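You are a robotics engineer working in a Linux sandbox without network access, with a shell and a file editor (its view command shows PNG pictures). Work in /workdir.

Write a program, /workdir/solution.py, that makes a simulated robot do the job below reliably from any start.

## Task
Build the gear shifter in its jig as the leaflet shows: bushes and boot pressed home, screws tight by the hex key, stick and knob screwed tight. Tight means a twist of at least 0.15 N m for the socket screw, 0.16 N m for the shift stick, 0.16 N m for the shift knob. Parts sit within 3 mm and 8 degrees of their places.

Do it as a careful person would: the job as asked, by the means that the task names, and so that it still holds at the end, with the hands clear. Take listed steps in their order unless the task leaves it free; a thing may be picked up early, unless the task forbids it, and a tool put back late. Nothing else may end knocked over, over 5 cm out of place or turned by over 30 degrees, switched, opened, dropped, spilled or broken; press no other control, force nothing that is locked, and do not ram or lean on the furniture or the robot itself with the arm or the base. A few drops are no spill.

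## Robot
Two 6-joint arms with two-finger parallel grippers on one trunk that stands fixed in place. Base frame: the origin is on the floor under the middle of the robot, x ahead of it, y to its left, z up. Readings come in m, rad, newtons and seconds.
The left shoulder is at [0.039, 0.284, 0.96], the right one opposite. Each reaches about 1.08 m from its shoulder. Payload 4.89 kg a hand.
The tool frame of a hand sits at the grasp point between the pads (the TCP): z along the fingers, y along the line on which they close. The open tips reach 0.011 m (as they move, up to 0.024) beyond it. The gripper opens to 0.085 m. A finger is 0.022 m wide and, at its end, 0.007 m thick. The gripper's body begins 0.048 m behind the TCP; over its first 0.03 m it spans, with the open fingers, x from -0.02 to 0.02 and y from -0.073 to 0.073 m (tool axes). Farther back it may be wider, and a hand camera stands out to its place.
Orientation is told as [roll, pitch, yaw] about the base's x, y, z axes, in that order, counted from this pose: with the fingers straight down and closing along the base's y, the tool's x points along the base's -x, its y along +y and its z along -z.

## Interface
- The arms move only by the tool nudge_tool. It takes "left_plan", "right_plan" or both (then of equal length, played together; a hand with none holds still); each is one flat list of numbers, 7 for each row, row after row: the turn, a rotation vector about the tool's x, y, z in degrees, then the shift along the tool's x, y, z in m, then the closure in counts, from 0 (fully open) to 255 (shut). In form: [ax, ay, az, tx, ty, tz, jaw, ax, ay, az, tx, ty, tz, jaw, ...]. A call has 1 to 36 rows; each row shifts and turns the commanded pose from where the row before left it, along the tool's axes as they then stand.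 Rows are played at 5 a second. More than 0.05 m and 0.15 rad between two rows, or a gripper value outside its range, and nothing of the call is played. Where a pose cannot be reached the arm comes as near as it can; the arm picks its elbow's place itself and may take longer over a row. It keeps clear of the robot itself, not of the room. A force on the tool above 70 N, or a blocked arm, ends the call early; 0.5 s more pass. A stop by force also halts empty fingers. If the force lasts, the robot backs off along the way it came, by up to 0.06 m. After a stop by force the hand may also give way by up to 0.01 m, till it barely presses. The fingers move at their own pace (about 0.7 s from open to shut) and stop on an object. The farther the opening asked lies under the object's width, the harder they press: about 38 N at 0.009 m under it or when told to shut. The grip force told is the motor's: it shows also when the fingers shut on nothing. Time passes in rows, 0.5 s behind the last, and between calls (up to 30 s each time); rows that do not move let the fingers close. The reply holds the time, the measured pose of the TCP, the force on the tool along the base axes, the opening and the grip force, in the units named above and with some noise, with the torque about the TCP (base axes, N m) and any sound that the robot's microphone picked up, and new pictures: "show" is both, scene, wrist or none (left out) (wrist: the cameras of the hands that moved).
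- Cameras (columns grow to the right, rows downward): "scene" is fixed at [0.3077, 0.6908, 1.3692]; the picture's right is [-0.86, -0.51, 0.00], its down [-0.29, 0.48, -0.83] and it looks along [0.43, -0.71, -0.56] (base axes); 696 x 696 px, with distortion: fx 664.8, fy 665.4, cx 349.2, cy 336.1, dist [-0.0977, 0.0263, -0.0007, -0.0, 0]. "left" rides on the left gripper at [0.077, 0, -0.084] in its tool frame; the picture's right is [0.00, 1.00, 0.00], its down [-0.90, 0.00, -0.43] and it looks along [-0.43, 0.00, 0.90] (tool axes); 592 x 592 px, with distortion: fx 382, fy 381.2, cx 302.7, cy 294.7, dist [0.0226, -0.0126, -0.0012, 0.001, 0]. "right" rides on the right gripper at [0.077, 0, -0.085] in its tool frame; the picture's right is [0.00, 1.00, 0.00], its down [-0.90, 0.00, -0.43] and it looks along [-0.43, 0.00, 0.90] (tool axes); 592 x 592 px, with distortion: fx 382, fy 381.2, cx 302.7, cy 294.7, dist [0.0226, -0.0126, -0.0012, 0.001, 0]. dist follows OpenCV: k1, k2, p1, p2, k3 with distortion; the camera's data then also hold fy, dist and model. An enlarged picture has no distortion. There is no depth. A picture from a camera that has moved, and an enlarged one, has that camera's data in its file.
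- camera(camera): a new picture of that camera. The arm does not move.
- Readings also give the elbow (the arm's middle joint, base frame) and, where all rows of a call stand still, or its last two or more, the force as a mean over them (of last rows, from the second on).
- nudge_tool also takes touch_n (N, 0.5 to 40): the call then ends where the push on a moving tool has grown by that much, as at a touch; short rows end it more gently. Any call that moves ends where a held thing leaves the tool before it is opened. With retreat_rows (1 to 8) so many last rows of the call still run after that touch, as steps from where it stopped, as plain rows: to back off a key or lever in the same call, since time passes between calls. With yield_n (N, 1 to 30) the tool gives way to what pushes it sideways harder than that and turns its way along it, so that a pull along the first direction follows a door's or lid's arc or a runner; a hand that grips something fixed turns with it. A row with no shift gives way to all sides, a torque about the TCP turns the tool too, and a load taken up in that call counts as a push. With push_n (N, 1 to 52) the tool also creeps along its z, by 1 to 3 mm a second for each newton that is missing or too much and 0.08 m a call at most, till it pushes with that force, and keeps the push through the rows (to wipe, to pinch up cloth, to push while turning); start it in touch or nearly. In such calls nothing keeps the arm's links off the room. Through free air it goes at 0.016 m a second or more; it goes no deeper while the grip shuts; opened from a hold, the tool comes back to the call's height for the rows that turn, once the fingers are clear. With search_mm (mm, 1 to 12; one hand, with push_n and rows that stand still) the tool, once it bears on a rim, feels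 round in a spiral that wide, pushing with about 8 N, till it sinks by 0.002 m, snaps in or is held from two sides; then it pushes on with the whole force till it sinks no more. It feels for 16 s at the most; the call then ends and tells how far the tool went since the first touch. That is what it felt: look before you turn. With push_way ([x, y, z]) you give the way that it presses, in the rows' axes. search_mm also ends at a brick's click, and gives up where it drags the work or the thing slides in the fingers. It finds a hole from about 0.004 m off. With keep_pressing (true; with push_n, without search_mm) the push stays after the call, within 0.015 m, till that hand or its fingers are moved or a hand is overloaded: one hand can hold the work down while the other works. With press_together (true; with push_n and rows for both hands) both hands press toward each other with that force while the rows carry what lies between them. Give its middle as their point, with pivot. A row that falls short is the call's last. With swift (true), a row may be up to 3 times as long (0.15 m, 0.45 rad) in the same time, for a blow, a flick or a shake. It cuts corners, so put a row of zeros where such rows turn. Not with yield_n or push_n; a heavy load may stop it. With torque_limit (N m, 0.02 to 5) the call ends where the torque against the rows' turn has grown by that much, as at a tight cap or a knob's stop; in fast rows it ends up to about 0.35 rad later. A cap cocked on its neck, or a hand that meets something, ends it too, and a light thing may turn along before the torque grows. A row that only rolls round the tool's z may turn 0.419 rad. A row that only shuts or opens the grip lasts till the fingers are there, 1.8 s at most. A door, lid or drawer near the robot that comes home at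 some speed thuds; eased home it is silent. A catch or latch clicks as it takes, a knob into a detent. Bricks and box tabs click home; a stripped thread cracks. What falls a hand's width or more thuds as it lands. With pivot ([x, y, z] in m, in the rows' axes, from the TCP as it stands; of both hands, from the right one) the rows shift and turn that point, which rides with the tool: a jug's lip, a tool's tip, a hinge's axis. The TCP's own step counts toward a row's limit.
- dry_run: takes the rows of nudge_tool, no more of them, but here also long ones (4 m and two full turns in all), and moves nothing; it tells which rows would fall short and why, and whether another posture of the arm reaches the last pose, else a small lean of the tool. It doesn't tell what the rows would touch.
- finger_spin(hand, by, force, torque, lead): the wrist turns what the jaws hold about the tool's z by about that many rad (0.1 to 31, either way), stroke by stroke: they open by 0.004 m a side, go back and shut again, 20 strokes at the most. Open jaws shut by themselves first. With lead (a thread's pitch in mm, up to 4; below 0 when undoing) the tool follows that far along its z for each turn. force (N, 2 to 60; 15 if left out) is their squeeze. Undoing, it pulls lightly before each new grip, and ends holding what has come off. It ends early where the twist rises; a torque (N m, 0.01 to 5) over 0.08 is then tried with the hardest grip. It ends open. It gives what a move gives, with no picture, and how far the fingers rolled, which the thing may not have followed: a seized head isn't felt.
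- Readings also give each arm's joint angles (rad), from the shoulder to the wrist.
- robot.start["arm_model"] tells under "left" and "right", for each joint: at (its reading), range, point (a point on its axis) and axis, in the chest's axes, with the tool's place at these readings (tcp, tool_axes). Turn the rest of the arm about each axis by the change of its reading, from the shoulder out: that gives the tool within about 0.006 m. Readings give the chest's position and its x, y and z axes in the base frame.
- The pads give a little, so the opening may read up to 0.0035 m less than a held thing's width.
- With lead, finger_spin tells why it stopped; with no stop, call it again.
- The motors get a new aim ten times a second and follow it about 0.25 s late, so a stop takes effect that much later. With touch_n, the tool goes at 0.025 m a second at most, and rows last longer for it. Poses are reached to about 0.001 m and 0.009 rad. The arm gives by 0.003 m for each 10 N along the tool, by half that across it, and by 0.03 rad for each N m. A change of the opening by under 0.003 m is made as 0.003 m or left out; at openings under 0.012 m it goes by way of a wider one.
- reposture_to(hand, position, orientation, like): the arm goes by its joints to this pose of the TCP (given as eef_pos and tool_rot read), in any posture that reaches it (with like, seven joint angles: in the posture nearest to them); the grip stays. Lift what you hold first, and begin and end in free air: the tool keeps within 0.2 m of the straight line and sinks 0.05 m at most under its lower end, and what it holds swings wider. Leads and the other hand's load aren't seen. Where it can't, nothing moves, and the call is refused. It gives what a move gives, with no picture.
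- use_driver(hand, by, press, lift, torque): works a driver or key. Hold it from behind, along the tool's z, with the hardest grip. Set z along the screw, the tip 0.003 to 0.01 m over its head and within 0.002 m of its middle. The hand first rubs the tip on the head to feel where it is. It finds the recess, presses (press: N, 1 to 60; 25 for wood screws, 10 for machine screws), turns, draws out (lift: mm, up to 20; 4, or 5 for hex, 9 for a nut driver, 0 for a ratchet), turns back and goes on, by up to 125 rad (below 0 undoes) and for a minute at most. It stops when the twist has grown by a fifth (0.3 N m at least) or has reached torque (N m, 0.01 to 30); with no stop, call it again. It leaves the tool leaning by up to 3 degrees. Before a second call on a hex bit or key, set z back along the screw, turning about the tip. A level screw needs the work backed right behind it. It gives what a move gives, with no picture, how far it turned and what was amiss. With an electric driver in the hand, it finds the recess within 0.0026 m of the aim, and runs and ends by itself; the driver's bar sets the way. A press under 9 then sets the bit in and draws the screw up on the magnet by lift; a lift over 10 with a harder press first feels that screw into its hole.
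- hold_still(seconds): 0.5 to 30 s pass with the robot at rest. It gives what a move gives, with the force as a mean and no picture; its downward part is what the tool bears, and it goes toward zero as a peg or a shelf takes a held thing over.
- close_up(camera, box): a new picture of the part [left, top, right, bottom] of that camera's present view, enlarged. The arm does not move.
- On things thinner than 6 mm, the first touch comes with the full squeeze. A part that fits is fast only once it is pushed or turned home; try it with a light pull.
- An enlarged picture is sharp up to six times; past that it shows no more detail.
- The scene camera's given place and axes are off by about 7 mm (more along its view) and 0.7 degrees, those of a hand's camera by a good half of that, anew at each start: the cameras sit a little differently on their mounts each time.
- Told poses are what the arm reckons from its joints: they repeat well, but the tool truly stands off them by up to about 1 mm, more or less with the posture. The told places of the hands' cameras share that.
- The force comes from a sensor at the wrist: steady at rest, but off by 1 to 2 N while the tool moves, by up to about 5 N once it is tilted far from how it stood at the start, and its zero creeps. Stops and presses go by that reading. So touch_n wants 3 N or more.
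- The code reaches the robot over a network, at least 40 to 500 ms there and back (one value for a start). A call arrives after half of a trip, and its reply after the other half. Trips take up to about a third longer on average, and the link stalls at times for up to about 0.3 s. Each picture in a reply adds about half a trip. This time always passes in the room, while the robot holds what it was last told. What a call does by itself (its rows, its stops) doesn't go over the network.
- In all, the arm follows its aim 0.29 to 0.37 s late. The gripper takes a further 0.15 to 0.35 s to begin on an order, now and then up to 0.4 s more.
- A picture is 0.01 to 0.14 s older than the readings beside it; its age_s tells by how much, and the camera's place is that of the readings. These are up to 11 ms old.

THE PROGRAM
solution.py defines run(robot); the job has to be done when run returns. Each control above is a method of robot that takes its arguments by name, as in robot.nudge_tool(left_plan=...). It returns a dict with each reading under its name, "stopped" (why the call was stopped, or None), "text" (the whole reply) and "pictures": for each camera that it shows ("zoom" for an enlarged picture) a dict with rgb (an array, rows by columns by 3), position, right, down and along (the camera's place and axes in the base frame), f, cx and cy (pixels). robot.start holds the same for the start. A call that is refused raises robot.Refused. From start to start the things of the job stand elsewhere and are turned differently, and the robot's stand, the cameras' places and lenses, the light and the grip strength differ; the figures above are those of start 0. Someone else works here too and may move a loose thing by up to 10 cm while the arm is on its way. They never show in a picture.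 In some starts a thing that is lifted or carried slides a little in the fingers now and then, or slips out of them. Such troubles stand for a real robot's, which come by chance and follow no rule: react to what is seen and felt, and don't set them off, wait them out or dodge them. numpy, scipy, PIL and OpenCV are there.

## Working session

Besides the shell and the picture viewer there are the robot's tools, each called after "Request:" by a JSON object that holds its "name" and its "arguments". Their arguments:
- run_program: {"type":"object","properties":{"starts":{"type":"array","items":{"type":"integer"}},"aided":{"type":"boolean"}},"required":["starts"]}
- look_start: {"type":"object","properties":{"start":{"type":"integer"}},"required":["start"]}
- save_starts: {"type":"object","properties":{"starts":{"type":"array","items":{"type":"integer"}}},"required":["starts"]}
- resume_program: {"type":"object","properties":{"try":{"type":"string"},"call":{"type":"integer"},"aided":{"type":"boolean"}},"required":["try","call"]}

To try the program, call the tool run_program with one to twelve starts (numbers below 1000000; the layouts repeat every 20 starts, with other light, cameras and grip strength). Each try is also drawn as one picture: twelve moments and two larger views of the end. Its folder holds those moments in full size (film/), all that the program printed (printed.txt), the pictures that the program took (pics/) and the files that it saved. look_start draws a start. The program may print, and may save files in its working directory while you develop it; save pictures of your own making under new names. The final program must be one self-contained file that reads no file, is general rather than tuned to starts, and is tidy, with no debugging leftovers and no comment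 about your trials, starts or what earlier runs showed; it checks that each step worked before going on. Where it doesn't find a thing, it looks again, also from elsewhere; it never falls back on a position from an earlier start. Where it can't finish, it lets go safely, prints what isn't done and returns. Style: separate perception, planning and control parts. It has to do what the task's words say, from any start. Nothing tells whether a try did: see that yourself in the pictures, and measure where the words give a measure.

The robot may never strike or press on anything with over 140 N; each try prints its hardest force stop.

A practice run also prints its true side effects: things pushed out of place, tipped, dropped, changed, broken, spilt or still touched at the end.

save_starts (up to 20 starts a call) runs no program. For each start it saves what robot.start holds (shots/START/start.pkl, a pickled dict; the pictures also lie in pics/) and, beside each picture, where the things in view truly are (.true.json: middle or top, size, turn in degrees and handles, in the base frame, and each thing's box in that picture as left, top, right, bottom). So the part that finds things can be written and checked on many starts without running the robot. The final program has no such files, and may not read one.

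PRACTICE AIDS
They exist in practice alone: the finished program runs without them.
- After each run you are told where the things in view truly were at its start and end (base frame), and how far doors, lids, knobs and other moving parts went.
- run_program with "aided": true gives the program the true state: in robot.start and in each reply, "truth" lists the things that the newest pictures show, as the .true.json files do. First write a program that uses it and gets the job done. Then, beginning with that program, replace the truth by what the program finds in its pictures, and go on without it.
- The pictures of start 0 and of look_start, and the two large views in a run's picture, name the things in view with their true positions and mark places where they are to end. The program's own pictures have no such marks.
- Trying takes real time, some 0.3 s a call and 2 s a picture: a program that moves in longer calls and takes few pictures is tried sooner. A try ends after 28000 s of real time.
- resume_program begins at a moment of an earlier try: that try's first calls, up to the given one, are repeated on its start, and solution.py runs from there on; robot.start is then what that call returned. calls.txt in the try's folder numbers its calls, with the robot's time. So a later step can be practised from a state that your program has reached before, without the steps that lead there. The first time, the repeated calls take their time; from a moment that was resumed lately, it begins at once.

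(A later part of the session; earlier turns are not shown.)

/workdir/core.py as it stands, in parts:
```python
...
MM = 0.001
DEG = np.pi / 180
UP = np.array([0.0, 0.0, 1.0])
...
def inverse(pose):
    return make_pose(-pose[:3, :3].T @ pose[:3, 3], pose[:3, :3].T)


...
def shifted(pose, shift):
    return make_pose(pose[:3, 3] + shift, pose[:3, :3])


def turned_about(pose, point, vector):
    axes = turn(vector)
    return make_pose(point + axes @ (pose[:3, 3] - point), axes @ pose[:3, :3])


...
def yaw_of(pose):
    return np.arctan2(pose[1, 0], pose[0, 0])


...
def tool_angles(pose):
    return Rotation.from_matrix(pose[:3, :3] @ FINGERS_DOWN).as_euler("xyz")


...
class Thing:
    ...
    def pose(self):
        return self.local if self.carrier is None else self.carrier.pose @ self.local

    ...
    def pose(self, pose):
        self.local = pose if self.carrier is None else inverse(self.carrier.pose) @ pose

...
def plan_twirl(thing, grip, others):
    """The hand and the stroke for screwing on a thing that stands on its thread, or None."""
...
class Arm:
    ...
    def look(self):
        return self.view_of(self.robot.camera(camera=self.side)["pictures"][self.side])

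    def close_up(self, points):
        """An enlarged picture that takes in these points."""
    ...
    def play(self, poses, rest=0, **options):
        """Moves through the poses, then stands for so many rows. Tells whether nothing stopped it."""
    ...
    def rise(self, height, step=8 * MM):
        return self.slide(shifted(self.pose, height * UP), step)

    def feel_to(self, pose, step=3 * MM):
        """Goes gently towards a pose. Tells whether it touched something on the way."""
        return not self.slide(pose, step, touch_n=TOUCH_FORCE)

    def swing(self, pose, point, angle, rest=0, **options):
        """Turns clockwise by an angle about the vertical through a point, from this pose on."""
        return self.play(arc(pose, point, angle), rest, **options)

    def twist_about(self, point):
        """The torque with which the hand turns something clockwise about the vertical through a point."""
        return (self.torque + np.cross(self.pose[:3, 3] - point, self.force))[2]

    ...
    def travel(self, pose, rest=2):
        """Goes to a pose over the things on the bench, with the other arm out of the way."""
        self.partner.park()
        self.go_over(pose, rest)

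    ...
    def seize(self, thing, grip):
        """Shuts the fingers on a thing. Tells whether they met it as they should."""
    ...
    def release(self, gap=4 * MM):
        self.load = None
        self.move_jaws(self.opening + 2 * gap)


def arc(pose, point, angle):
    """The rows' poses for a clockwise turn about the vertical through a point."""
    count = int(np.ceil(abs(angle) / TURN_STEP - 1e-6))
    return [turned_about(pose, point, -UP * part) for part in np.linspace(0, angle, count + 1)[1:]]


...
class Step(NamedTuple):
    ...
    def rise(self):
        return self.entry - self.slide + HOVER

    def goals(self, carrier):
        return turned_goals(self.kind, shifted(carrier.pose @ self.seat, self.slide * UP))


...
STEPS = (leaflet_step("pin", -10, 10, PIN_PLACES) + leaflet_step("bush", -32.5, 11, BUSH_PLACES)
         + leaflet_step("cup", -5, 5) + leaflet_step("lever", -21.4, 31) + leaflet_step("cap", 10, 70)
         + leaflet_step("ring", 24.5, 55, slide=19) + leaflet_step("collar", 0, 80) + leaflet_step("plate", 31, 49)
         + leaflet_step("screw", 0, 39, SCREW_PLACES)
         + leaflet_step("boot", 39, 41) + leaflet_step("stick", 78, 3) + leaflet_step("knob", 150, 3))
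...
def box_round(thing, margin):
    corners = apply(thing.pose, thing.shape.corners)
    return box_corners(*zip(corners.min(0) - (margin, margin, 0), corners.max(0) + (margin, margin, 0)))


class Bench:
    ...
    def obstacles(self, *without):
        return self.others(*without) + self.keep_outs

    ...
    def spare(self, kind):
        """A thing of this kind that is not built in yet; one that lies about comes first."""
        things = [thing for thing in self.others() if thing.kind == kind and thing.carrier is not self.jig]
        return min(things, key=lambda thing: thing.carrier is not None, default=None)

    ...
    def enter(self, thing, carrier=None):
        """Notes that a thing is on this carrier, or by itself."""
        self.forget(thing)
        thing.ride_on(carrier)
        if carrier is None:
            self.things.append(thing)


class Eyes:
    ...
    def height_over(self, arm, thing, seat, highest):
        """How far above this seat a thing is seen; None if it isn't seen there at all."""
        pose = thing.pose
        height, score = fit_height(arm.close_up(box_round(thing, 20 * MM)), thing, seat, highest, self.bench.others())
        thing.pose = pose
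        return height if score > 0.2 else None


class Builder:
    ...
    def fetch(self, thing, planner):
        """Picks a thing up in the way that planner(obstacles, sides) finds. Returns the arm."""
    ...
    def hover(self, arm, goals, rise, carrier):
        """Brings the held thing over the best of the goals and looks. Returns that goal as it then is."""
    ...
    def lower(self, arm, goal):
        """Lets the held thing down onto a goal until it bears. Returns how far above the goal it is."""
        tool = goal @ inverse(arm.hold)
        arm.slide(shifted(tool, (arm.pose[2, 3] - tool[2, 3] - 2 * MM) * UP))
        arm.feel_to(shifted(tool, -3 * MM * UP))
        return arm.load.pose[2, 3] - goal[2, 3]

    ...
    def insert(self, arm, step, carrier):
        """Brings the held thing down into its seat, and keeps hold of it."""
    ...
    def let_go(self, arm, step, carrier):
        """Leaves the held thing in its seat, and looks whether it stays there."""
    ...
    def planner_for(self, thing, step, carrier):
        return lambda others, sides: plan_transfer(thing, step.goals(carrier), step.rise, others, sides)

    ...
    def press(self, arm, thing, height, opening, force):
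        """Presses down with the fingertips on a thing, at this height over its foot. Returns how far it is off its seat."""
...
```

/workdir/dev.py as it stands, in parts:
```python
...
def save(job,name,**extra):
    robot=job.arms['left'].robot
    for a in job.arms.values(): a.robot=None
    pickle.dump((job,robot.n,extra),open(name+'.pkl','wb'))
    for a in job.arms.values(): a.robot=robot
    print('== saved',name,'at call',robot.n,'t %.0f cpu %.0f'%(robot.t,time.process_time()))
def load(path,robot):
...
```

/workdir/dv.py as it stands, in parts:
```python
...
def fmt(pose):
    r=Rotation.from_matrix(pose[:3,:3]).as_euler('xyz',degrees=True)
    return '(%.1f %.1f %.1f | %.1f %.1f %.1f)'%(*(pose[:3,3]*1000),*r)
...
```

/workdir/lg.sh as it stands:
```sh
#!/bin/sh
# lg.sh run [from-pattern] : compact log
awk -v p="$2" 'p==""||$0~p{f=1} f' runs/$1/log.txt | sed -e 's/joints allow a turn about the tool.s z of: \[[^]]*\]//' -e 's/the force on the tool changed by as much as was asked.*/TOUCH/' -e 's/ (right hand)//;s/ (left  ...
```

Request:
{"name": "run_program", "arguments": {"starts": [7,3,13,18], "aided": true}}

```text
start 7: the program ran to its end; ended at 1695 s after 557 calls; force stops 0; side effects: none; picture: runs/014_start7/film.png
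truly, at the start (base frame, m): dowel pin middle [0.819, -0.112, 0.767], turned -105.0 degrees; dowel pin middle [0.81, -0.146, 0.767], turned -105.0 degrees; white pivot cup middle [0.772, 0.35, 0.748], turned -65.0 degrees; blue pivot cap middle [0.844, 0.4, 0.747], turned 58.0 degrees; ball lever middle [0.823, -0.405, 0.79], turned 11.0 degrees; brass thrust ring middle [0.729, -0.243, 0.785], turned -105.0 degrees; red collar middle [0.725, 0.229, 0.756], turned 75.0 degrees; retainer plate middle [0.904, 0.279, 0.747], turned 28.0 degrees; yellow mount bush middle [0.766, -0.108, 0.773], turned -105.0 degrees; yellow mount bush middle [0.753, -0.157, 0.773], turned -105.0 degrees; socket screw middle [0.793, -0.193, 0.77], turned -105.0 degrees; socket screw middle [0.784, -0.227, 0.77], turned -105.0 degrees; socket screw middle [0.774, -0.261, 0.77], turned -105.0 degrees; socket screw middle [0.765, -0.295, 0.77], turned -105.0 degrees; dust boot middle [0.927, 0.173, 0.752], turned -94.0 degrees; shift stick middle [0.856, -0.19, 0.816], turned -105.0 degrees
truly, at the end (base frame, m): dowel pin middle [0.831, 0.092, 0.795], turned -80.0 degrees; white pivot cup middle [0.83, 0.06, 0.784], turned -131.0 degrees; blue pivot cap middle [0.83, 0.061, 0.799], turned 8.0 degrees; ball lever middle [0.831, 0.06, 0.811], turned 89.0 degrees; brass thrust ring middle [0.831, 0.061, 0.81], turned -83.0 degrees; red collar middle [0.831, 0.061, 0.798], turned -91.0 degrees; retainer plate middle [0.831, 0.061, 0.821], turned -91.0 degrees; yellow mount bush middle [0.829, -0.006, 0.76], turned -50.0 degrees; yellow mount bush middle [0.831, 0.126, 0.76], turned -161.0 degrees; socket screw middle [0.847, 0.028, 0.803], turned -148.0 degrees; socket screw middle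 [0.813, 0.093, 0.803], turned -176.0 degrees; socket screw middle [0.813, 0.029, 0.803], turned -23.0 degrees; socket screw middle [0.847, 0.092, 0.803], turned -34.0 degrees; dust boot middle [0.927, 0.173, 0.752], turned -94.0 degrees; shift stick middle [0.856, -0.189, 0.816], turned -105.0 degrees; shift knob middle [0.838, -0.247, 0.795], turned -160.0 degrees

start 3: the program ran to its end; ended at 721 s after 277 calls; force stops 0; side effects: none; picture: runs/014_start3/film.png
truly, at the start (base frame, m): dowel pin middle [0.86, -0.185, 0.767], turned -121.0 degrees; dowel pin middle [0.842, -0.215, 0.767], turned -121.0 degrees; white pivot cup middle [0.7, 0.232, 0.748], turned -2.0 degrees; blue pivot cap middle [0.769, 0.097, 0.747], turned -164.0 degrees; ball lever middle [1.006, 0.01, 0.79], turned -98.0 degrees; brass thrust ring middle [0.738, -0.287, 0.785], turned -121.0 degrees; red collar middle [0.862, 0.177, 0.756], turned -85.0 degrees; retainer plate middle [0.964, 0.162, 0.747], turned 172.0 degrees; yellow mount bush middle [0.81, -0.167, 0.773], turned -121.0 degrees; yellow mount bush middle [0.785, -0.21, 0.773], turned -121.0 degrees; socket screw middle [0.813, -0.256, 0.77], turned -121.0 degrees; socket screw middle [0.795, -0.286, 0.77], turned -121.0 degrees; socket screw middle [0.777, -0.316, 0.77], turned -121.0 degrees; socket screw middle [0.759, -0.346, 0.77], turned -121.0 degrees; dust boot middle [0.85, 0.324, 0.752], turned 4.0 degrees; shift stick middle [0.875, -0.27, 0.816], turned -121.0 degrees
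truly, at the end (base frame, m): dowel pin middle [0.881, -0.022, 0.795], turned -124.0 degrees; dowel pin middle [0.881, 0.042, 0.795], turned -101.0 degrees; ball lever middle [0.881, 0.009, 0.811], turned -91.0 degrees; red collar middle [0.881, 0.009, 0.798], turned -90.0 degrees; retainer plate middle [0.882, 0.009, 0.821], turned 90.0 degrees; yellow mount bush middle [0.88, -0.056, 0.76], turned -49.0 degrees; yellow mount bush middle [0.881, 0.076, 0.76], turned -168.0 degrees; socket screw middle [0.898, -0.022, 0.808], turned -106.0 degrees; socket screw middle [0.864, 0.042, 0.808], turned -160.0 degrees; socket screw middle [0.852, -0.066, 0.764], turned -18.0 degrees; socket screw middle [0.759, -0.346, 0.77], turned -121.0 degrees; dust boot middle [0.85, 0.324, 0.752], turned 4.0 degrees; shift stick middle [0.875, -0.27, 0.816], turned -121.0 degrees; shift knob middle [0.842, -0.32, 0.795], turned -121.0 degrees; orange hex key middle [0.814, -0.371, 0.815], turned -121.0 degrees; shifter parts rack middle [0.815, -0.268, 0.763], turned -121.0 degrees

start 13: the program ran to its end; ended at 230 s after 86 calls; force stops 0; side effects: none; picture: runs/014_start13/film.png
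truly, at the start (base frame, m): dowel pin middle [0.871, -0.22, 0.767], turned -83.0 degrees; dowel pin middle [0.875, -0.255, 0.767], turned -83.0 degrees; white pivot cup middle [0.647, 0.047, 0.748], turned -62.0 degrees; blue pivot cap middle [0.945, 0.068, 0.747], turned -146.0 degrees; ball lever middle [0.899, 0.092, 0.756], turned -133.0 degrees; brass thrust ring middle [0.837, -0.375, 0.785], turned -83.0 degrees; red collar middle [0.912, 0.304, 0.756], turned -160.0 degrees; retainer plate middle [0.863, 0.197, 0.747], turned 172.0 degrees; yellow mount bush middle [0.821, -0.237, 0.773], turned -83.0 degrees; yellow mount bush middle [0.827, -0.286, 0.773], turned -83.0 degrees; socket screw middle [0.877, -0.305, 0.77], turned -83.0 degrees; socket screw middle [0.881, -0.34, 0.77], turned -83.0 degrees; socket screw middle [0.886, -0.375, 0.77], turned -83.0 degrees; socket screw middle [0.89, -0.409, 0.77], turned -83.0 degrees; dust boot middle [0.753, 0.267, 0.752], turned 140.0 degrees; shift stick middle [0.934, -0.278, 0.816], turned -83.0 degrees
truly, at the end (base frame, m): dowel pin middle [0.871, -0.22, 0.767], turned -83.0 degrees; dowel pin middle [0.875, -0.255, 0.767], turned -83.0 degrees; white pivot cup middle [0.647, 0.047, 0.748], turned -62.0 degrees; blue pivot cap middle [0.945, 0.068, 0.747], turned -146.0 degrees; ball lever middle [0.899, 0.092, 0.756], turned -133.0 degrees; brass thrust ring middle [0.837, -0.375, 0.785], turned -83.0 degrees; red collar middle [0.912, 0.304, 0.756], turned -160.0 degrees; retainer plate middle [0.863, 0.197, 0.747], turned 172.0 degrees; yellow mount bush middle [0.821, -0.237, 0.773], turned -83.0 degrees; yellow mount bush middle [0.827, -0.286, 0.773], turned -83.0 degrees; socket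 screw middle [0.877, -0.305, 0.77], turned -83.0 degrees; socket screw middle [0.881, -0.34, 0.77], turned -83.0 degrees; socket screw middle [0.886, -0.375, 0.77], turned -83.0 degrees; socket screw middle [0.89, -0.409, 0.77], turned -83.0 degrees; dust boot middle [0.753, 0.267, 0.752], turned 140.0 degrees; shift stick middle [0.934, -0.278, 0.816], turned -83.0 degrees

start 18: the program ran to its end; ended at 1106 s after 393 calls; force stops 0; side effects: sh key is still touched; picture: runs/014_start18/film.png
truly, at the start (base frame, m): dowel pin middle [0.932, -0.146, 0.767], turned -89.0 degrees; dowel pin middle [0.933, -0.181, 0.767], turned -89.0 degrees; white pivot cup middle [0.714, 0.355, 0.748], turned 42.0 degrees; blue pivot cap middle [0.74, 0.257, 0.747], turned -119.0 degrees; ball lever middle [0.772, -0.417, 0.79], turned 50.0 degrees; brass thrust ring middle [0.883, -0.297, 0.785], turned -89.0 degrees; red collar middle [0.727, 0.081, 0.756], turned 82.0 degrees; retainer plate middle [0.88, 0.25, 0.747], turned 100.0 degrees; yellow mount bush middle [0.881, -0.157, 0.773], turned -89.0 degrees; yellow mount bush middle [0.882, -0.207, 0.773], turned -89.0 degrees; socket screw middle [0.93, -0.231, 0.77], turned -89.0 degrees; socket screw middle [0.931, -0.266, 0.77], turned -89.0 degrees; socket screw middle [0.931, -0.301, 0.77], turned -89.0 degrees; socket screw middle [0.932, -0.336, 0.77], turned -89.0 degrees; dust boot middle [0.805, 0.154, 0.752], turned 163.0 degrees; shift stick middle [0.99, -0.21, 0.816], turned -89.0 degrees
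truly, at the end (base frame, m): white pivot cup middle [0.88, 0.011, 0.784], turned -48.0 degrees; blue pivot cap middle [0.88, 0.011, 0.799], turned 170.0 degrees; ball lever middle [0.88, 0.011, 0.811], turned 90.0 degrees; red collar middle [0.88, 0.011, 0.798], turned 90.0 degrees; retainer plate middle [0.881, 0.01, 0.821], turned 90.0 degrees; yellow mount bush middle [0.88, -0.055, 0.76], turned -50.0 degrees; yellow mount bush middle [0.88, 0.077, 0.76], turned -21.0 degrees; socket screw middle [0.897, -0.021, 0.803], turned -4.0 degrees; socket screw middle [0.863, 0.043, 0.803], turned 169.0 degrees; socket screw middle [0.863, -0.021, 0.804], turned -99.0 degrees; socket screw middle [0.897, 0.043, 0.808], turned -60.0 degrees; dust boot middle [0.805, 0.154, 0.752], turned 163.0 degrees; shift stick middle [0.99, -0.21, 0.816], turned -89.0 degrees; shift knob middle [0.989, -0.27, 0.795], turned -89.0 degrees; orange hex key middle [0.86, -0.034, 0.907], turned -100.0 degrees; shifter base middle [0.88, 0.011, 0.765], turned -90.0 degrees
```

```bash
cd /workdir; for s in 3 13 18; do echo "== $s"; grep -v "^  #\|^    fit\|^    plan" runs/014_start$s/log.txt | grep -v "^key \|^== saved\|^press\|^seen" | tail -14 | cut -c1-200; done; grep -h "^seen" runs/014_start*/log.txt | sort | uniq -c; grep -h "^press" runs/014_start7/log.txt | tr '\n' ';' | cut -c1-600; grep -h "heard" runs/014_start*/log.txt | cut -c1-220
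```

```text
== 3
core.Lost: the screw slipped out of the fingers

During handling of the above exception, another exception occurred:

Traceback (most recent call last):
  File "solution.py", line 14, in run
    arm,thing=job.persist(job.mount,step,b.jig)
              ~~~~~~~~~~~^^^^^^^^^^^^^^^^^^^^^^
  File "/workdir/core.py", line 1713, in persist
    self.eyes.find(mishap.thing.kind, near=mishap.thing.middle * (1, 1, 0) + BENCH_HEIGHT * UP)
    ~~~~~~~~~~~~~~^^^^^^^^^^^^^^^^^^^^^^^^^^^^^^^^^^^^^^^^^^^^^^^^^^^^^^^^^^^^^^^^^^^^^^^^^^^^^
  File "/workdir/core.py", line 1628, in find
    raise Trouble(f"the {kind} can't be found")
core.Trouble: the screw can't be found
== 13
Traceback (most recent call last):
  File "solution.py", line 9, in run
    job.eyes.survey()
    ~~~~~~~~~~~~~~~^^
  File "/workdir/core.py", line 1580, in survey
    self.find(kind, views)
    ~~~~~~~~~^^^^^^^^^^^^^
  File "/workdir/core.py", line 1628, in find
    raise Trouble(f"the {kind} can't be found")
core.Trouble: the lever can't be found
== 18
  File "solution.py", line 17, in run
    job.persist(job.tighten_screws,[t for t in b.jig.riders if t.kind=='screw'])
    ~~~~~~~~~~~^^^^^^^^^^^^^^^^^^^^^^^^^^^^^^^^^^^^^^^^^^^^^^^^^^^^^^^^^^^^^^^^^
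  File "/workdir/core.py", line 1709, in persist
    return action(*arguments)
  File "/workdir/core.py", line 1940, in tighten_screws
    self.drive(arm, loose[0])
    ~~~~~~~~~~^^^^^^^^^^^^^^^
  File "/workdir/core.py", line 1926, in drive
    top, stroke = self.aim_key(arm, screw)
                  ~~~~~~~~~~~~^^^^^^^^^^^^
  File "/workdir/core.py", line 1873, in aim_key
    raise Trouble("a screw is out of the key's reach")
core.Trouble: a screw is out of the key's reach
      6 seen height bush 0.0
      3 seen height cap 0.0
      3 seen height collar 0.0
      3 seen height cup 0.0
      1 seen height key None
      3 seen height lever 0.0
      6 seen height pin 0.0
      3 seen height plate 0.0
      3 seen height ring 0.0
     10 seen height screw 0.0
press touch 1.0249068908515513;press 10 0.9249068908515623;press 20 0.7249068908514733;press 30 -0.07509310914843859;press 40 -0.1750931091485386;press 10 -0.07509310914843859;press touch 0.7552700448910654;press 10 0.45527004489109846;press 20 0.2552700448911205;press 30 -0.7447299551088804;press 40 -0.8447299551088694;press 10 -0.6447299551088914;
  #83 t201.1 R 8r j255 {'push_n': 30, 'push_way': [0.10458438488086842, -0.00478100121028993, 0.9945045241056061]} -> [885.7 -62.  794.5] [  0.4  -6.  -44.6] F[-6.8 -3.  30.6] T[-0.05  0.45  0.09] o0.0 g28 heard: snap
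  #105 t248.0 R 8r j255 {'push_n': 30, 'push_way': [0.5916299382952335, -0.004003616111329665, 0.8061997191582305]} -> [873.   78.3 795.5] [  0.2 -36.4 -15.3] F[-5.4 -2.3 28.8] T[-0.21  0.15 -0.19] o0.0 g28 heard: snap
  #92 t237.1 R 8r j255 {'push_n': 30, 'push_way': [0.10162233740073645, -0.0079160232442638, 0.9947915546068973]} -> [886.3 -62.  795.7] [  0.6  -5.7 -44.8] F[-7.3 -3.8 29.6] T[0.05 0.49 0.05] o0.0 g20 heard: snap
  #116 t302.4 L 8r j255 {'push_n': 20, 'push_way': [0.10469058962313613, 0.007558125960108448, 0.9944761209683873]} -> [887.8  83.2 794.3] [-0.3 -6.1 60.1] F[-4.9  0.1 18.7] T[-0.07  0.24 -0.06] o0.0 g20 heard: snap
  #238 t616.4 R 26r j252  -> [852.8 -53.6 912.4] [  0.3 -11.4  17.6] F[-0.7 -0.5 -0.8] T[ 0.07 -0.09  0.  ] o0.0 g24 heard: thud | stopped in row 20 (right hand): the held thing left the tool; the commanded pose is now t
  #83 t220.6 R 8r j255 {'push_n': 30, 'push_way': [-0.0026674776398486646, 0.0024575000132645644, 0.9999934226067321]} -> [829.8  -6.7 793.9] [-0.2  0.  90.1] F[-8.3 -3.8 30.2] T[-0.1   0.27  0.  ] o0.0 g22 heard: snap
  #106 t282.0 L 8r j255 {'push_n': 30, 'push_way': [-0.10068860957858218, -0.0017859742878579216, 0.9949163855304498]} -> [825.3 134.  795. ] [  0.2   5.7 -60.3] F[-8.3  3.9 28.7] T[-0.23  0.17 -0.03] o0.0 g22 heard: sna
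```

```bash
cd /workdir && grep "^== saved" runs/014_start7/log.txt | awk '{printf "%s #%s t%s cpu%s; ",$3,$6,$8,$10}'; echo; for s in 7 18; do echo "== $s"; grep "^key\|fit key\|plan key" runs/014_start$s/log.txt | sed 's/  */ /g; s/\[ /[/g' | awk '/^key/{printf "%s ", ($2=="True"?"I":"m") $5; next} {print ""; print substr($0,1,100)}'; echo; done; ls -la --time-style=full-iso runs/014_start7/{survey,keyed}.pkl | cut -c30-
```

```text
survey #38 t117 cpu15; s00_pin #51 t149 cpu19; s01_pin #64 t177 cpu20; s02_bush #86 t228 cpu22; s03_bush #109 t289 cpu24; s04_cup #140 t368 cpu28; s05_lever #154 t409 cpu30; s06_cap #168 t450 cpu32; s07_ring #182 t486 cpu34; s08_collar #196 t528 cpu35; s09_plate #209 t562 cpu37; s10_screw #223 t599 cpu38; s11_screw #236 t631 cpu40; s12_screw #249 t664 cpu41; s13_screw #262 t695 cpu42; keyed #557 t1694 cpu53; 
== 7

 plan key right 6.2 w18 gap12.0 [0. -24. 75.]

 fit key 0.72 (824.4 -307.7 743.2 | 0.1 -1.1 -105.2) moved [-0.1 -0.56 -0.17]

 plan key right 6.1 w18 gap12.0 [-0. -23. 75.]

 fit key 0.84 (848.0 31.5 849.2 | -0.4 3.0 -90.0) moved [0.26 -1.64 1.32]
I-5.8] m-1.4] m-1.1] 
 fit key 0.78 (849.0 24.8 846.6 | 0.5 -0.9 -89.8) moved [-0.27 0.45 -0.7 ]
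m-1.4] m-1.3] 
 fit key 0.81 (847.1 25.5 846.5 | -0.1 -0.7 -90.1) moved [-0.05 0.34 -0.17]
m-1.4] m-1. I-5.6] m-1. m-0.9] 
 fit key 0.80 (847.3 24.5 845.1 | 0.0 -1.5 -90.0) moved [0.11 0.61 0.16]
m-1.8] m-0.3] m-0.2] 
 fit key 0.81 (847.5 24.2 843.6 | -0.0 -1.4 -89.7) moved [0.07 0.78 -0.96]
m-0.3] m-1.7] 
 fit key 0.75 (813.5 89.1 849.3 | 0.3 -1.9 -90.1) moved [-0.06 0.95 0.02]
I-4.9] I-5.2] m-0.3] m-1.6] I-4.8] I-4.6] I-4.7] I-4.4] I-4.4] m0.3] m0.7] 
 fit key 0.78 (812.9 88.4 843.5 | -0.3 -2.0 -90.0) moved [0.09 0.89 1.41]
m-0.1] m1.4] I-3.2] 
 fit key 0.85 (813.7 24.2 849.0 | -0.3 -2.3 -89.9) moved [0.15 1.27 0.55]
I-3.9] m0.2] m0.6] 
 fit key 0.84 (813.6 23.8 847.5 | 0.5 -1.9 -100.5) moved [-0.06 1.07 0.29]
m-0.9] I-4.2] I-4.1] I-3.8] I-3.7] I-3.7] I-3.4] I-3.4] I-3.3] I-3.4] 
 fit key 0.78 (846.8 86.1 848.3 | -0.5 -2.8 -90.0) moved [0.46 0.92 1.86]
I-2.6] m2.3] m2.6] m-1.8] 
 fit key 0.75 (847.7 88.5 846.3 | 0.1 -1.2 -90.4) moved [-0.17 0.65 -0.41]
m2.6] m-1.3] 
 fit key 0.78 (847.6 87.1 845.3 | 0.1 -2.5 -90.0) moved [0. 1.17 0.71]
m-0.8] m-0.1] 
 fit key 0.77 (846.1 89.0 844.3 | -0.3 -1.5 -90.1) moved [0.09 0.5 0.34]
m-0.5] m0. 
 fit key 0.79 (847.2 84.6 845.2 | 0.0 -4.2 -90.0) moved [-0.16 1.88 0.38]
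m1. m3.6] 
 fit key 0.77 (847.6 88.4 843.6 | 0.1 -2.2 -90.0) moved [0.13 0.9 0.45]
m4.8] m1.9] 
 fit key 0.74 (848.0 85.9 842.3 | 0.0 -4.7 -90.0) moved [0.06 2.19 0.22]
m2.4] m3. 
 fit key 0.75 (846.8 86.9 842.5 | -0.3 -3.5 -90.0) moved [0.04 0.82 2.39]
m3.3] m3.8] 
 fit key 0.72 (847.5 87.0 842.0 | 0.1 -4.4 -90.2) moved [-0.03 1.73 1.22]
m5.5] m5. 
 fit key 0.66 (847.3 82.5 842.3 | -0.3 -7.5 -90.1) moved [-0.07 2.51 1.86]
m4.6] 
 fit key 0.59 (823.4 -313.0 778.9 | -0.1 -6.7 -105.1) moved [0.67 2.01 1.83]

== 18

 plan key right 10.2 w18 gap12.0 [0. -42. 68.]

 fit key 0.76 (991.4 -325.7 741.2 | 0.0 -0.1 -89.0) moved [0.5 0.82 -0.78]

 plan key right 10.2 w18 gap12.0 [-0. -42. 68.]

 fit key 0.80 (897.5 -18.6 848.8 | 0.0 1.2 -100.3) moved [0.1 -0.33 -0.72]
I-3.1] I-2.9] m-2.2] m-2.] m-1.6] m-1.5] 
 fit key 0.83 (896.8 -23.6 845.6 | 0.3 -2.1 -100.0) moved [0.01 1.24 0.4 ]
I-2.3] m-0.7] I-5. I-4.9] I-4.8] I-4.5] m0.2] m0.7] 
 fit key 0.85 (895.3 -25.0 842.1 | 0.1 -2.8 -100.2) moved [0.28 1.61 0.12]
m-0.7] I-4. 
 fit key 0.86 (863.2 41.8 848.5 | 0.2 -1.3 -90.2) moved [0.06 0.84 -0.62]
I-4.4] I-4. I-3.9] I-3.6] I-3.6] m1.5] m1.9] 
 fit key 0.86 (861.8 36.6 845.4 | -0.0 -4.4 -90.3) moved [0.03 2.77 -1.49]
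I-3.2] I-2.7] I-2.5] I-2.3] m-2. m-1.6] 
 fit key 0.84 (862.3 -21.0 849.3 | -0.2 -1.2 -100.1) moved [0.22 0.2 1.45]
I-2.7] I-2.6] m-2.1] m2.9] m3.2] 
 fit key 0.78 (859.9 -28.9 847.0 | 0.2 -5.8 -100.5) moved [0.4 2.98 0.16]
m2.8] m3.3] 
 fit key 0.78 (861.1 -21.7 846.3 | -0.1 -0.6 -100.6) moved [0.07 -0.15 0.84]
m3.5] m4. 
 fit key 0.80 (861.8 -21.0 845.8 | -0.1 -0.3 -100.2) moved [-0.17 -0.6 1.51]
m4.2] m5. 
 fit key 0.79 (862.2 -21.2 844.0 | 0.2 -0.6 -100.3) moved [-0.21 -0.59 1.78]
m5.1] m5.8] 
 fit key 0.75 (861.3 -21.0 843.8 | -0.3 -0.8 -100.2) moved [-0.1 -0.63 1.72]
m6. m2.3] 
 fit key 0.69 (860.3 -27.9 841.2 | 0.1 -6.6 -100.6) moved [0.37 2.38 1.48]
m2.1] m2.8] 
 fit key 0.68 (860.5 -25.3 843.1 | 0.3 -5.7 -99.7) moved [0.15 3.2 2.02]

71 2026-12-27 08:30:11.544641508 +0000 runs/014_start7/keyed.pkl
78 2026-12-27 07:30:19.618816554 +0000 runs/014_start7/survey.pkl
```

```bash
cd /workdir && W=175 ./lg.sh 014_start7 "saved s13" | sed -n '1,24p'; echo ...; W=175 ./lg.sh 014_start7 "saved s13" | grep -B3 -A12 -m1 "stopped in.*torque\|torque against"; echo ...; W=175 ./lg.sh 014_start7 | tail -14
```

```text
== saved s13_screw at call 262 t 695 cpu 42
 plan key right 6.2 w18 gap12.0 [0. -24. 75.]
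 #263 t700.3 R 16r j0 -> [824.9 -308.5 944.5] [0. -24. 74.9] F[0.9 0.7 -0.3] T[-0.02 0.1 0. ] o84.8 g0 
 #264 close_up right
 fit holder 0.73 (778.9 -245.4 773.3 | -0.1 -0.1 -105.2) moved [-0.24 -0.08 0.39]
 fit key 0.72 (824.4 -307.7 743.2 | 0.1 -1.1 -105.2) moved [-0.1 -0.56 -0.17]
 plan key right 6.1 w18 gap12.0 [-0. -23. 75.]
 #265 t703.8 R 4r j130 -> [824.7 -308.4 916. ] [-0.1 -22.9 75. ] F[0.4 1. 0.4] T[-0.1 0.04 0.01] o42.0 g0 
 #266 t706.4 R 8r j130 {'touch_n': 8} -> [824.7 -308.3 884.4] [-0.1 -22.9 75. ] F[0.6 0.9 0. ] T[-0.07 0.05 0. ] o41.5 g0 
 #267 t708.5 R 2r j237 -> [824.7 -308.3 884.5] [-0.2 -22.9 75. ] F[0.6 0.6 0. ] T[-0.02 0.03 -0.01] o18.0 g32 
 #268 t710.7 R 6r j237 -> [824.4 -308.2 920.3] [-0.1 -22.9 75. ] F[0.4 0.6 -1.3] T[-0.03 0.01 -0.02] o18.0 g32 
 #269 t716.5 R 23r j237 -> [849.2 23.7 990.2] [-0.1 -24.4 89.9] F[0.7 1.1 -0.2] T[-0.1 0.07 0.04] o18.0 g32 
 #270 close_up right
 fit key 0.84 (848.0 31.5 849.2 | -0.4 3.0 -90.0) moved [0.26 -1.64 1.32]
 fit jig 0.31 (830.6 59.4 781.7 | -0.0 -0.0 89.9) moved [-0.92 0.65 -0.25]
 fit screw 0.53 (847.6 26.6 781.7 | 0.1 0.1 -80.5) moved [-0.02 -0.77 -0.01]
 #271 t721.6 R 16r j237 -> [846.8 26.9 970.2] [-0.3 -21.5 39.7] F[0.3 1.2 -0.7] T[0.27 -0.08 0. ] o18.0 g32 
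key True [0.1 0.6 -5.8] [0. 0. 0.] -0.0
 #272 t724.6 R 10r j237 {'push_n': 6, 'torque_limit': 0.2, way} -> [846.1 28.2 969.9] [-0.1 -21.7 -29.8] F[-1.7 -0.5 5.3] T[-0.1 0.05 0.01] o18.0 g32 
 #273 t730.5 R 24r j237 -> [847.7 25.5 974.4] [-0.6 -21.4 90.7] F[-0.2 0.3 9.5] T[0.01 0.13 0.02] o18.0 g32 
key False [0.2 -0.8 -1.4] [0. 0.3 0. ] -0.2
 #274 t734.9 R 17r j237 {'push_n': 6, 'torque_limit': 0.2, way} -> [845.3 28.8 974.3] [-0.8 -21.4 -29.2] F[-1.7 -0.9 6. ] T[-0.08 -0.05 0.04] o18.0 g31 
 #275 t740.5 R 23r j237 -> [847.3 25.2 974.3] [-0.5 -21.4 90.7] F[-0.3 0.9 10.5] T[-0.13 0.14 0.01] o18.0 g32 
key False [-0.6 -1.1 -1.1] [0. 0.3 0. ] -0.7
...
...
 #548 close_up right
 fit key 0.59 (823.4 -313.0 778.9 | -0.1 -6.7 -105.1) moved [0.67 2.01 1.83]
 fit holder 0.64 (779.2 -244.7 773.1 | -0.0 0.1 -105.2) moved [0.2 0.86 0.01]
 #549 t1649.6 R 3r j237 -> [810.7 -355.1 901.6] [-1.3 -74. 75.8] F[1. 1.4 0.2] T[-0.01 0.06 0.03] o18.0 g32 
 #550 t1651.4 R 16r j237 {'touch_n': 8} -> [810.7 -355.3 898.9] [-1.5 -74.4 76. ] F[1. 0.6 0.8] T[0.08 0.05 0.07] o18.0 g32 stopped in row 4: TOUCH
 #551 t1669.1 R 5r j237 {'push_n': 10, 'search_mm': 3, way} -> [809.9 -355.1 888.3] [-0.9 -74.8 79. ] F[-1.3 0.1 7.3] T[0.46 0.05 0.03] o18.0 g32 the right tool went since the
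 #552 t1670.7 R 11r j237 {'touch_n': 8} -> [809.8 -354.9 887.2] [-2.2 -74.6 81.1] F[1. 1.6 0.2] T[-0.03 0.06 0.06] o18.0 g31 stopped in row 4: TOUCH
 #553 t1687.4 R 5r j237 {'push_n': 10, 'search_mm': 3, way} -> [804.9 -357.6 834.7] [6.3 -83.1 77.1] F[-0.3 -0.2 5.2] T[0.37 0.06 0.18] o18.0 g31 the right tool went since the
 #554 t1689.7 R 6r j237 {'touch_n': 8} -> [803.2 -358.4 849.6] [1.8 -83.1 82.1] F[0.3 1.6 0.3] T[0. 0.03 0.01] o18.0 g32 
 #555 t1691.7 R 2r j177 -> [803.2 -358.4 849.6] [1.8 -83.1 82. ] F[0.4 1.4 1. ] T[0.03 0.02 0. ] o26.0 g0 
 #556 t1693.7 R 5r j177 -> [802.9 -358.4 879.3] [1.8 -83.1 82.1] F[1. 1.2 1. ] T[0.04 0.04 0.07] o26.0 g0 
 #557 close_up right
seen height key None
== saved keyed at call 557 t 1694 cpu 53
```

```bash
cd /workdir
cat > solution.py <<'EOF'
import sys, os; sys.path.insert(0,'/workdir')
import dev, core as C, numpy as np, traceback
from core import *
from dv import fmt
def run(robot):
    robot=dev.start(robot)
    try: go(robot)
    except Exception: traceback.print_exc(file=sys.stdout)
def go(robot):
    job=dev.load('/workdir/runs/014_start7/s13_screw.pkl',robot); b=job.bench; jig=b.jig
    def bring(step):
        thing=b.spare(step.kind); arm=job.fetch(thing,job.planner_for(thing,step,jig))
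        goal=job.hover(arm,step.goals(jig),step.rise,jig)
        job.lower(arm,shifted(goal,-(0 if step.kind=='boot' else 12)*MM*UP))
        rel=lambda: fmt(inverse(jig.pose)@thing.pose)
        print('touch',step.kind,rel())
        return arm,thing,rel
    arm,boot,rel=bring(STEPS[-3])
    for f in (8,12,16):
        arm.play([],rest=6,push_n=f); print('push',f,rel())
    job.let_go(arm,STEPS[-3],jig)
    job.press(arm,boot,25*MM,17*MM,(10,20,30,40,10))
    job.eyes.height_over(arm,boot,boot.pose,0.02)
    dev.save(job,'boot')
    for step in STEPS[-2:]:
        arm,thing,rel=bring(step)
        c=thing.pose[:3,3]; grip=arm.grip
        arm.swing(arm.pose,c,60*DEG,push_n=4,torque_limit=0.2); print('first',rel())
        arm.release(5*MM); b.enter(thing,jig); arm.rise(30*MM)
        arm.close_up(box_round(thing,30*MM))
        side,stroke=plan_twirl(thing,grip,b.obstacles(thing)); arm=job.arms[side]
        print(side,stroke.angle/DEG,np.degrees(tool_angles(stroke.start)))
        arm.asked=(grip.width+10)*MM
        start=stroke.start; arm.travel(shifted(start,50*MM*UP)); arm.feel_to(start,5*MM)
        for n in range(24):
            arm.seize(thing,grip); z0=arm.pose[2,3]; y0=yaw_of(arm.pose)
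            free=arm.swing(arm.pose,c,stroke.angle,push_n=3,torque_limit=0.12)
            print('stroke',n,round((arm.pose[2,3]-z0)/MM,2),rel())
            if not free:
                for k in range(12):
                    arm.swing(arm.pose@arm.lead,c,3*DEG,rest=3); print('twist %.3f'%arm.twist_about(c))
            turned=(y0-yaw_of(arm.pose)+0.3)%(2*np.pi)-0.3
            arm.release(5*MM)
            if not free: break
            start=shifted(start,(arm.pose[2,3]-start[2,3]+0.5*MM)*UP)
            arm.play(arc(turned_about(start,c,-UP*turned),c,-turned))
        arm.rise(40*MM); arm.close_up(box_round(thing,30*MM))
        print([(t['name'],t['centre']) for t in robot.truth if 'stick' in t['name'] or 'knob' in t['name'] or 'boot' in t['name']])
        dev.save(job,step.kind)
EOF
```

```text
(no output)
```

Request:
{"name": "resume_program", "arguments": {"try": "014_start7", "call": 262, "aided": true}}

```text
start 7: the program ran to its end; ended at 720 s after 8 calls; force stops 0; side effects: none; picture: runs/015_start7/film.png
truly, at the start (base frame, m): dowel pin middle [0.819, -0.112, 0.767], turned -105.0 degrees; dowel pin middle [0.81, -0.146, 0.767], turned -105.0 degrees; white pivot cup middle [0.772, 0.35, 0.748], turned -65.0 degrees; blue pivot cap middle [0.844, 0.4, 0.747], turned 58.0 degrees; ball lever middle [0.823, -0.405, 0.79], turned 11.0 degrees; brass thrust ring middle [0.729, -0.243, 0.785], turned -105.0 degrees; red collar middle [0.725, 0.229, 0.756], turned 75.0 degrees; retainer plate middle [0.904, 0.279, 0.747], turned 28.0 degrees; yellow mount bush middle [0.766, -0.108, 0.773], turned -105.0 degrees; yellow mount bush middle [0.753, -0.157, 0.773], turned -105.0 degrees; socket screw middle [0.793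, -0.193, 0.77], turned -105.0 degrees; socket screw middle [0.784, -0.227, 0.77], turned -105.0 degrees; socket screw middle [0.774, -0.261, 0.77], turned -105.0 degrees; socket screw middle [0.765, -0.295, 0.77], turned -105.0 degrees; dust boot middle [0.927, 0.173, 0.752], turned -94.0 degrees; shift stick middle [0.856, -0.19, 0.816], turned -105.0 degrees
truly, at the end (base frame, m): white pivot cup middle [0.831, 0.06, 0.784], turned -131.0 degrees; blue pivot cap middle [0.831, 0.06, 0.799], turned 8.0 degrees; ball lever middle [0.831, 0.06, 0.811], turned 90.0 degrees; red collar middle [0.83, 0.06, 0.798], turned -90.0 degrees; retainer plate middle [0.83, 0.06, 0.821], turned -90.0 degrees; yellow mount bush middle [0.831, -0.006, 0.76], turned -49.0 degrees; socket screw middle [0.848, 0.028, 0.808], turned -78.0 degrees; socket screw middle [0.814, 0.092, 0.808], turned -160.0 degrees; socket screw middle [0.814, 0.028, 0.808], turned -4.0 degrees; socket screw middle [0.848, 0.092, 0.808], turned -69.0 degrees; dust boot middle [0.927, 0.172, 0.752], turned -92.0 degrees; shift stick middle [0.856, -0.19, 0.816], turned -105.0 degrees; shift knob middle [0.838, -0.247, 0.795], turned -105.0 degrees; shifter base middle [0.831, 0.06, 0.765], turned -90.0 degrees; shifter leaflet middle [1.137, 0.025, 0.873], turned -81.0 degrees; shifter parts rack middle [0.798, -0.205, 0.763], turned -105.0 degrees
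```

```bash
cd /workdir; r=$(ls runs | tail -1); echo $r; grep -v "^  #\|^    fit\|^    plan" runs/$r/log.txt | cut -c1-160 | sed 's/\(\.[0-9][0-9]\)[0-9]*/\1/g' | tr '\n' ';' | cut -c1-4500; echo; grep "heard\|stopped" runs/$r/log.txt | sed 's/  */ /g' | cut -c1-60,140-330 | tail -12
```

```text
015_start7
Traceback (most recent call last):;  File "solution.py", line 7, in run;    try: go(robot);         ~~^^^^^^^;  File "solution.py", line 18, in go;    arm,boot,rel=bring(STEPS[-3]);                 ~~~~~^^^^^^^^^^^;  File "solution.py", line 12, in bring;    thing=b.spare(step.kind); arm=job.fetch(thing,job.planner_for(thing,step,jig));                                  ~~~~~~~~~^^^^^^^^^^^^^^^^^^^^^^^^^^^^^^^^^^^^^^^;  File "/workdir/core.py", line 1736, in fetch;    raise Lost(thing, "could not be gripped");core.Lost: the boot could not be gripped;
```

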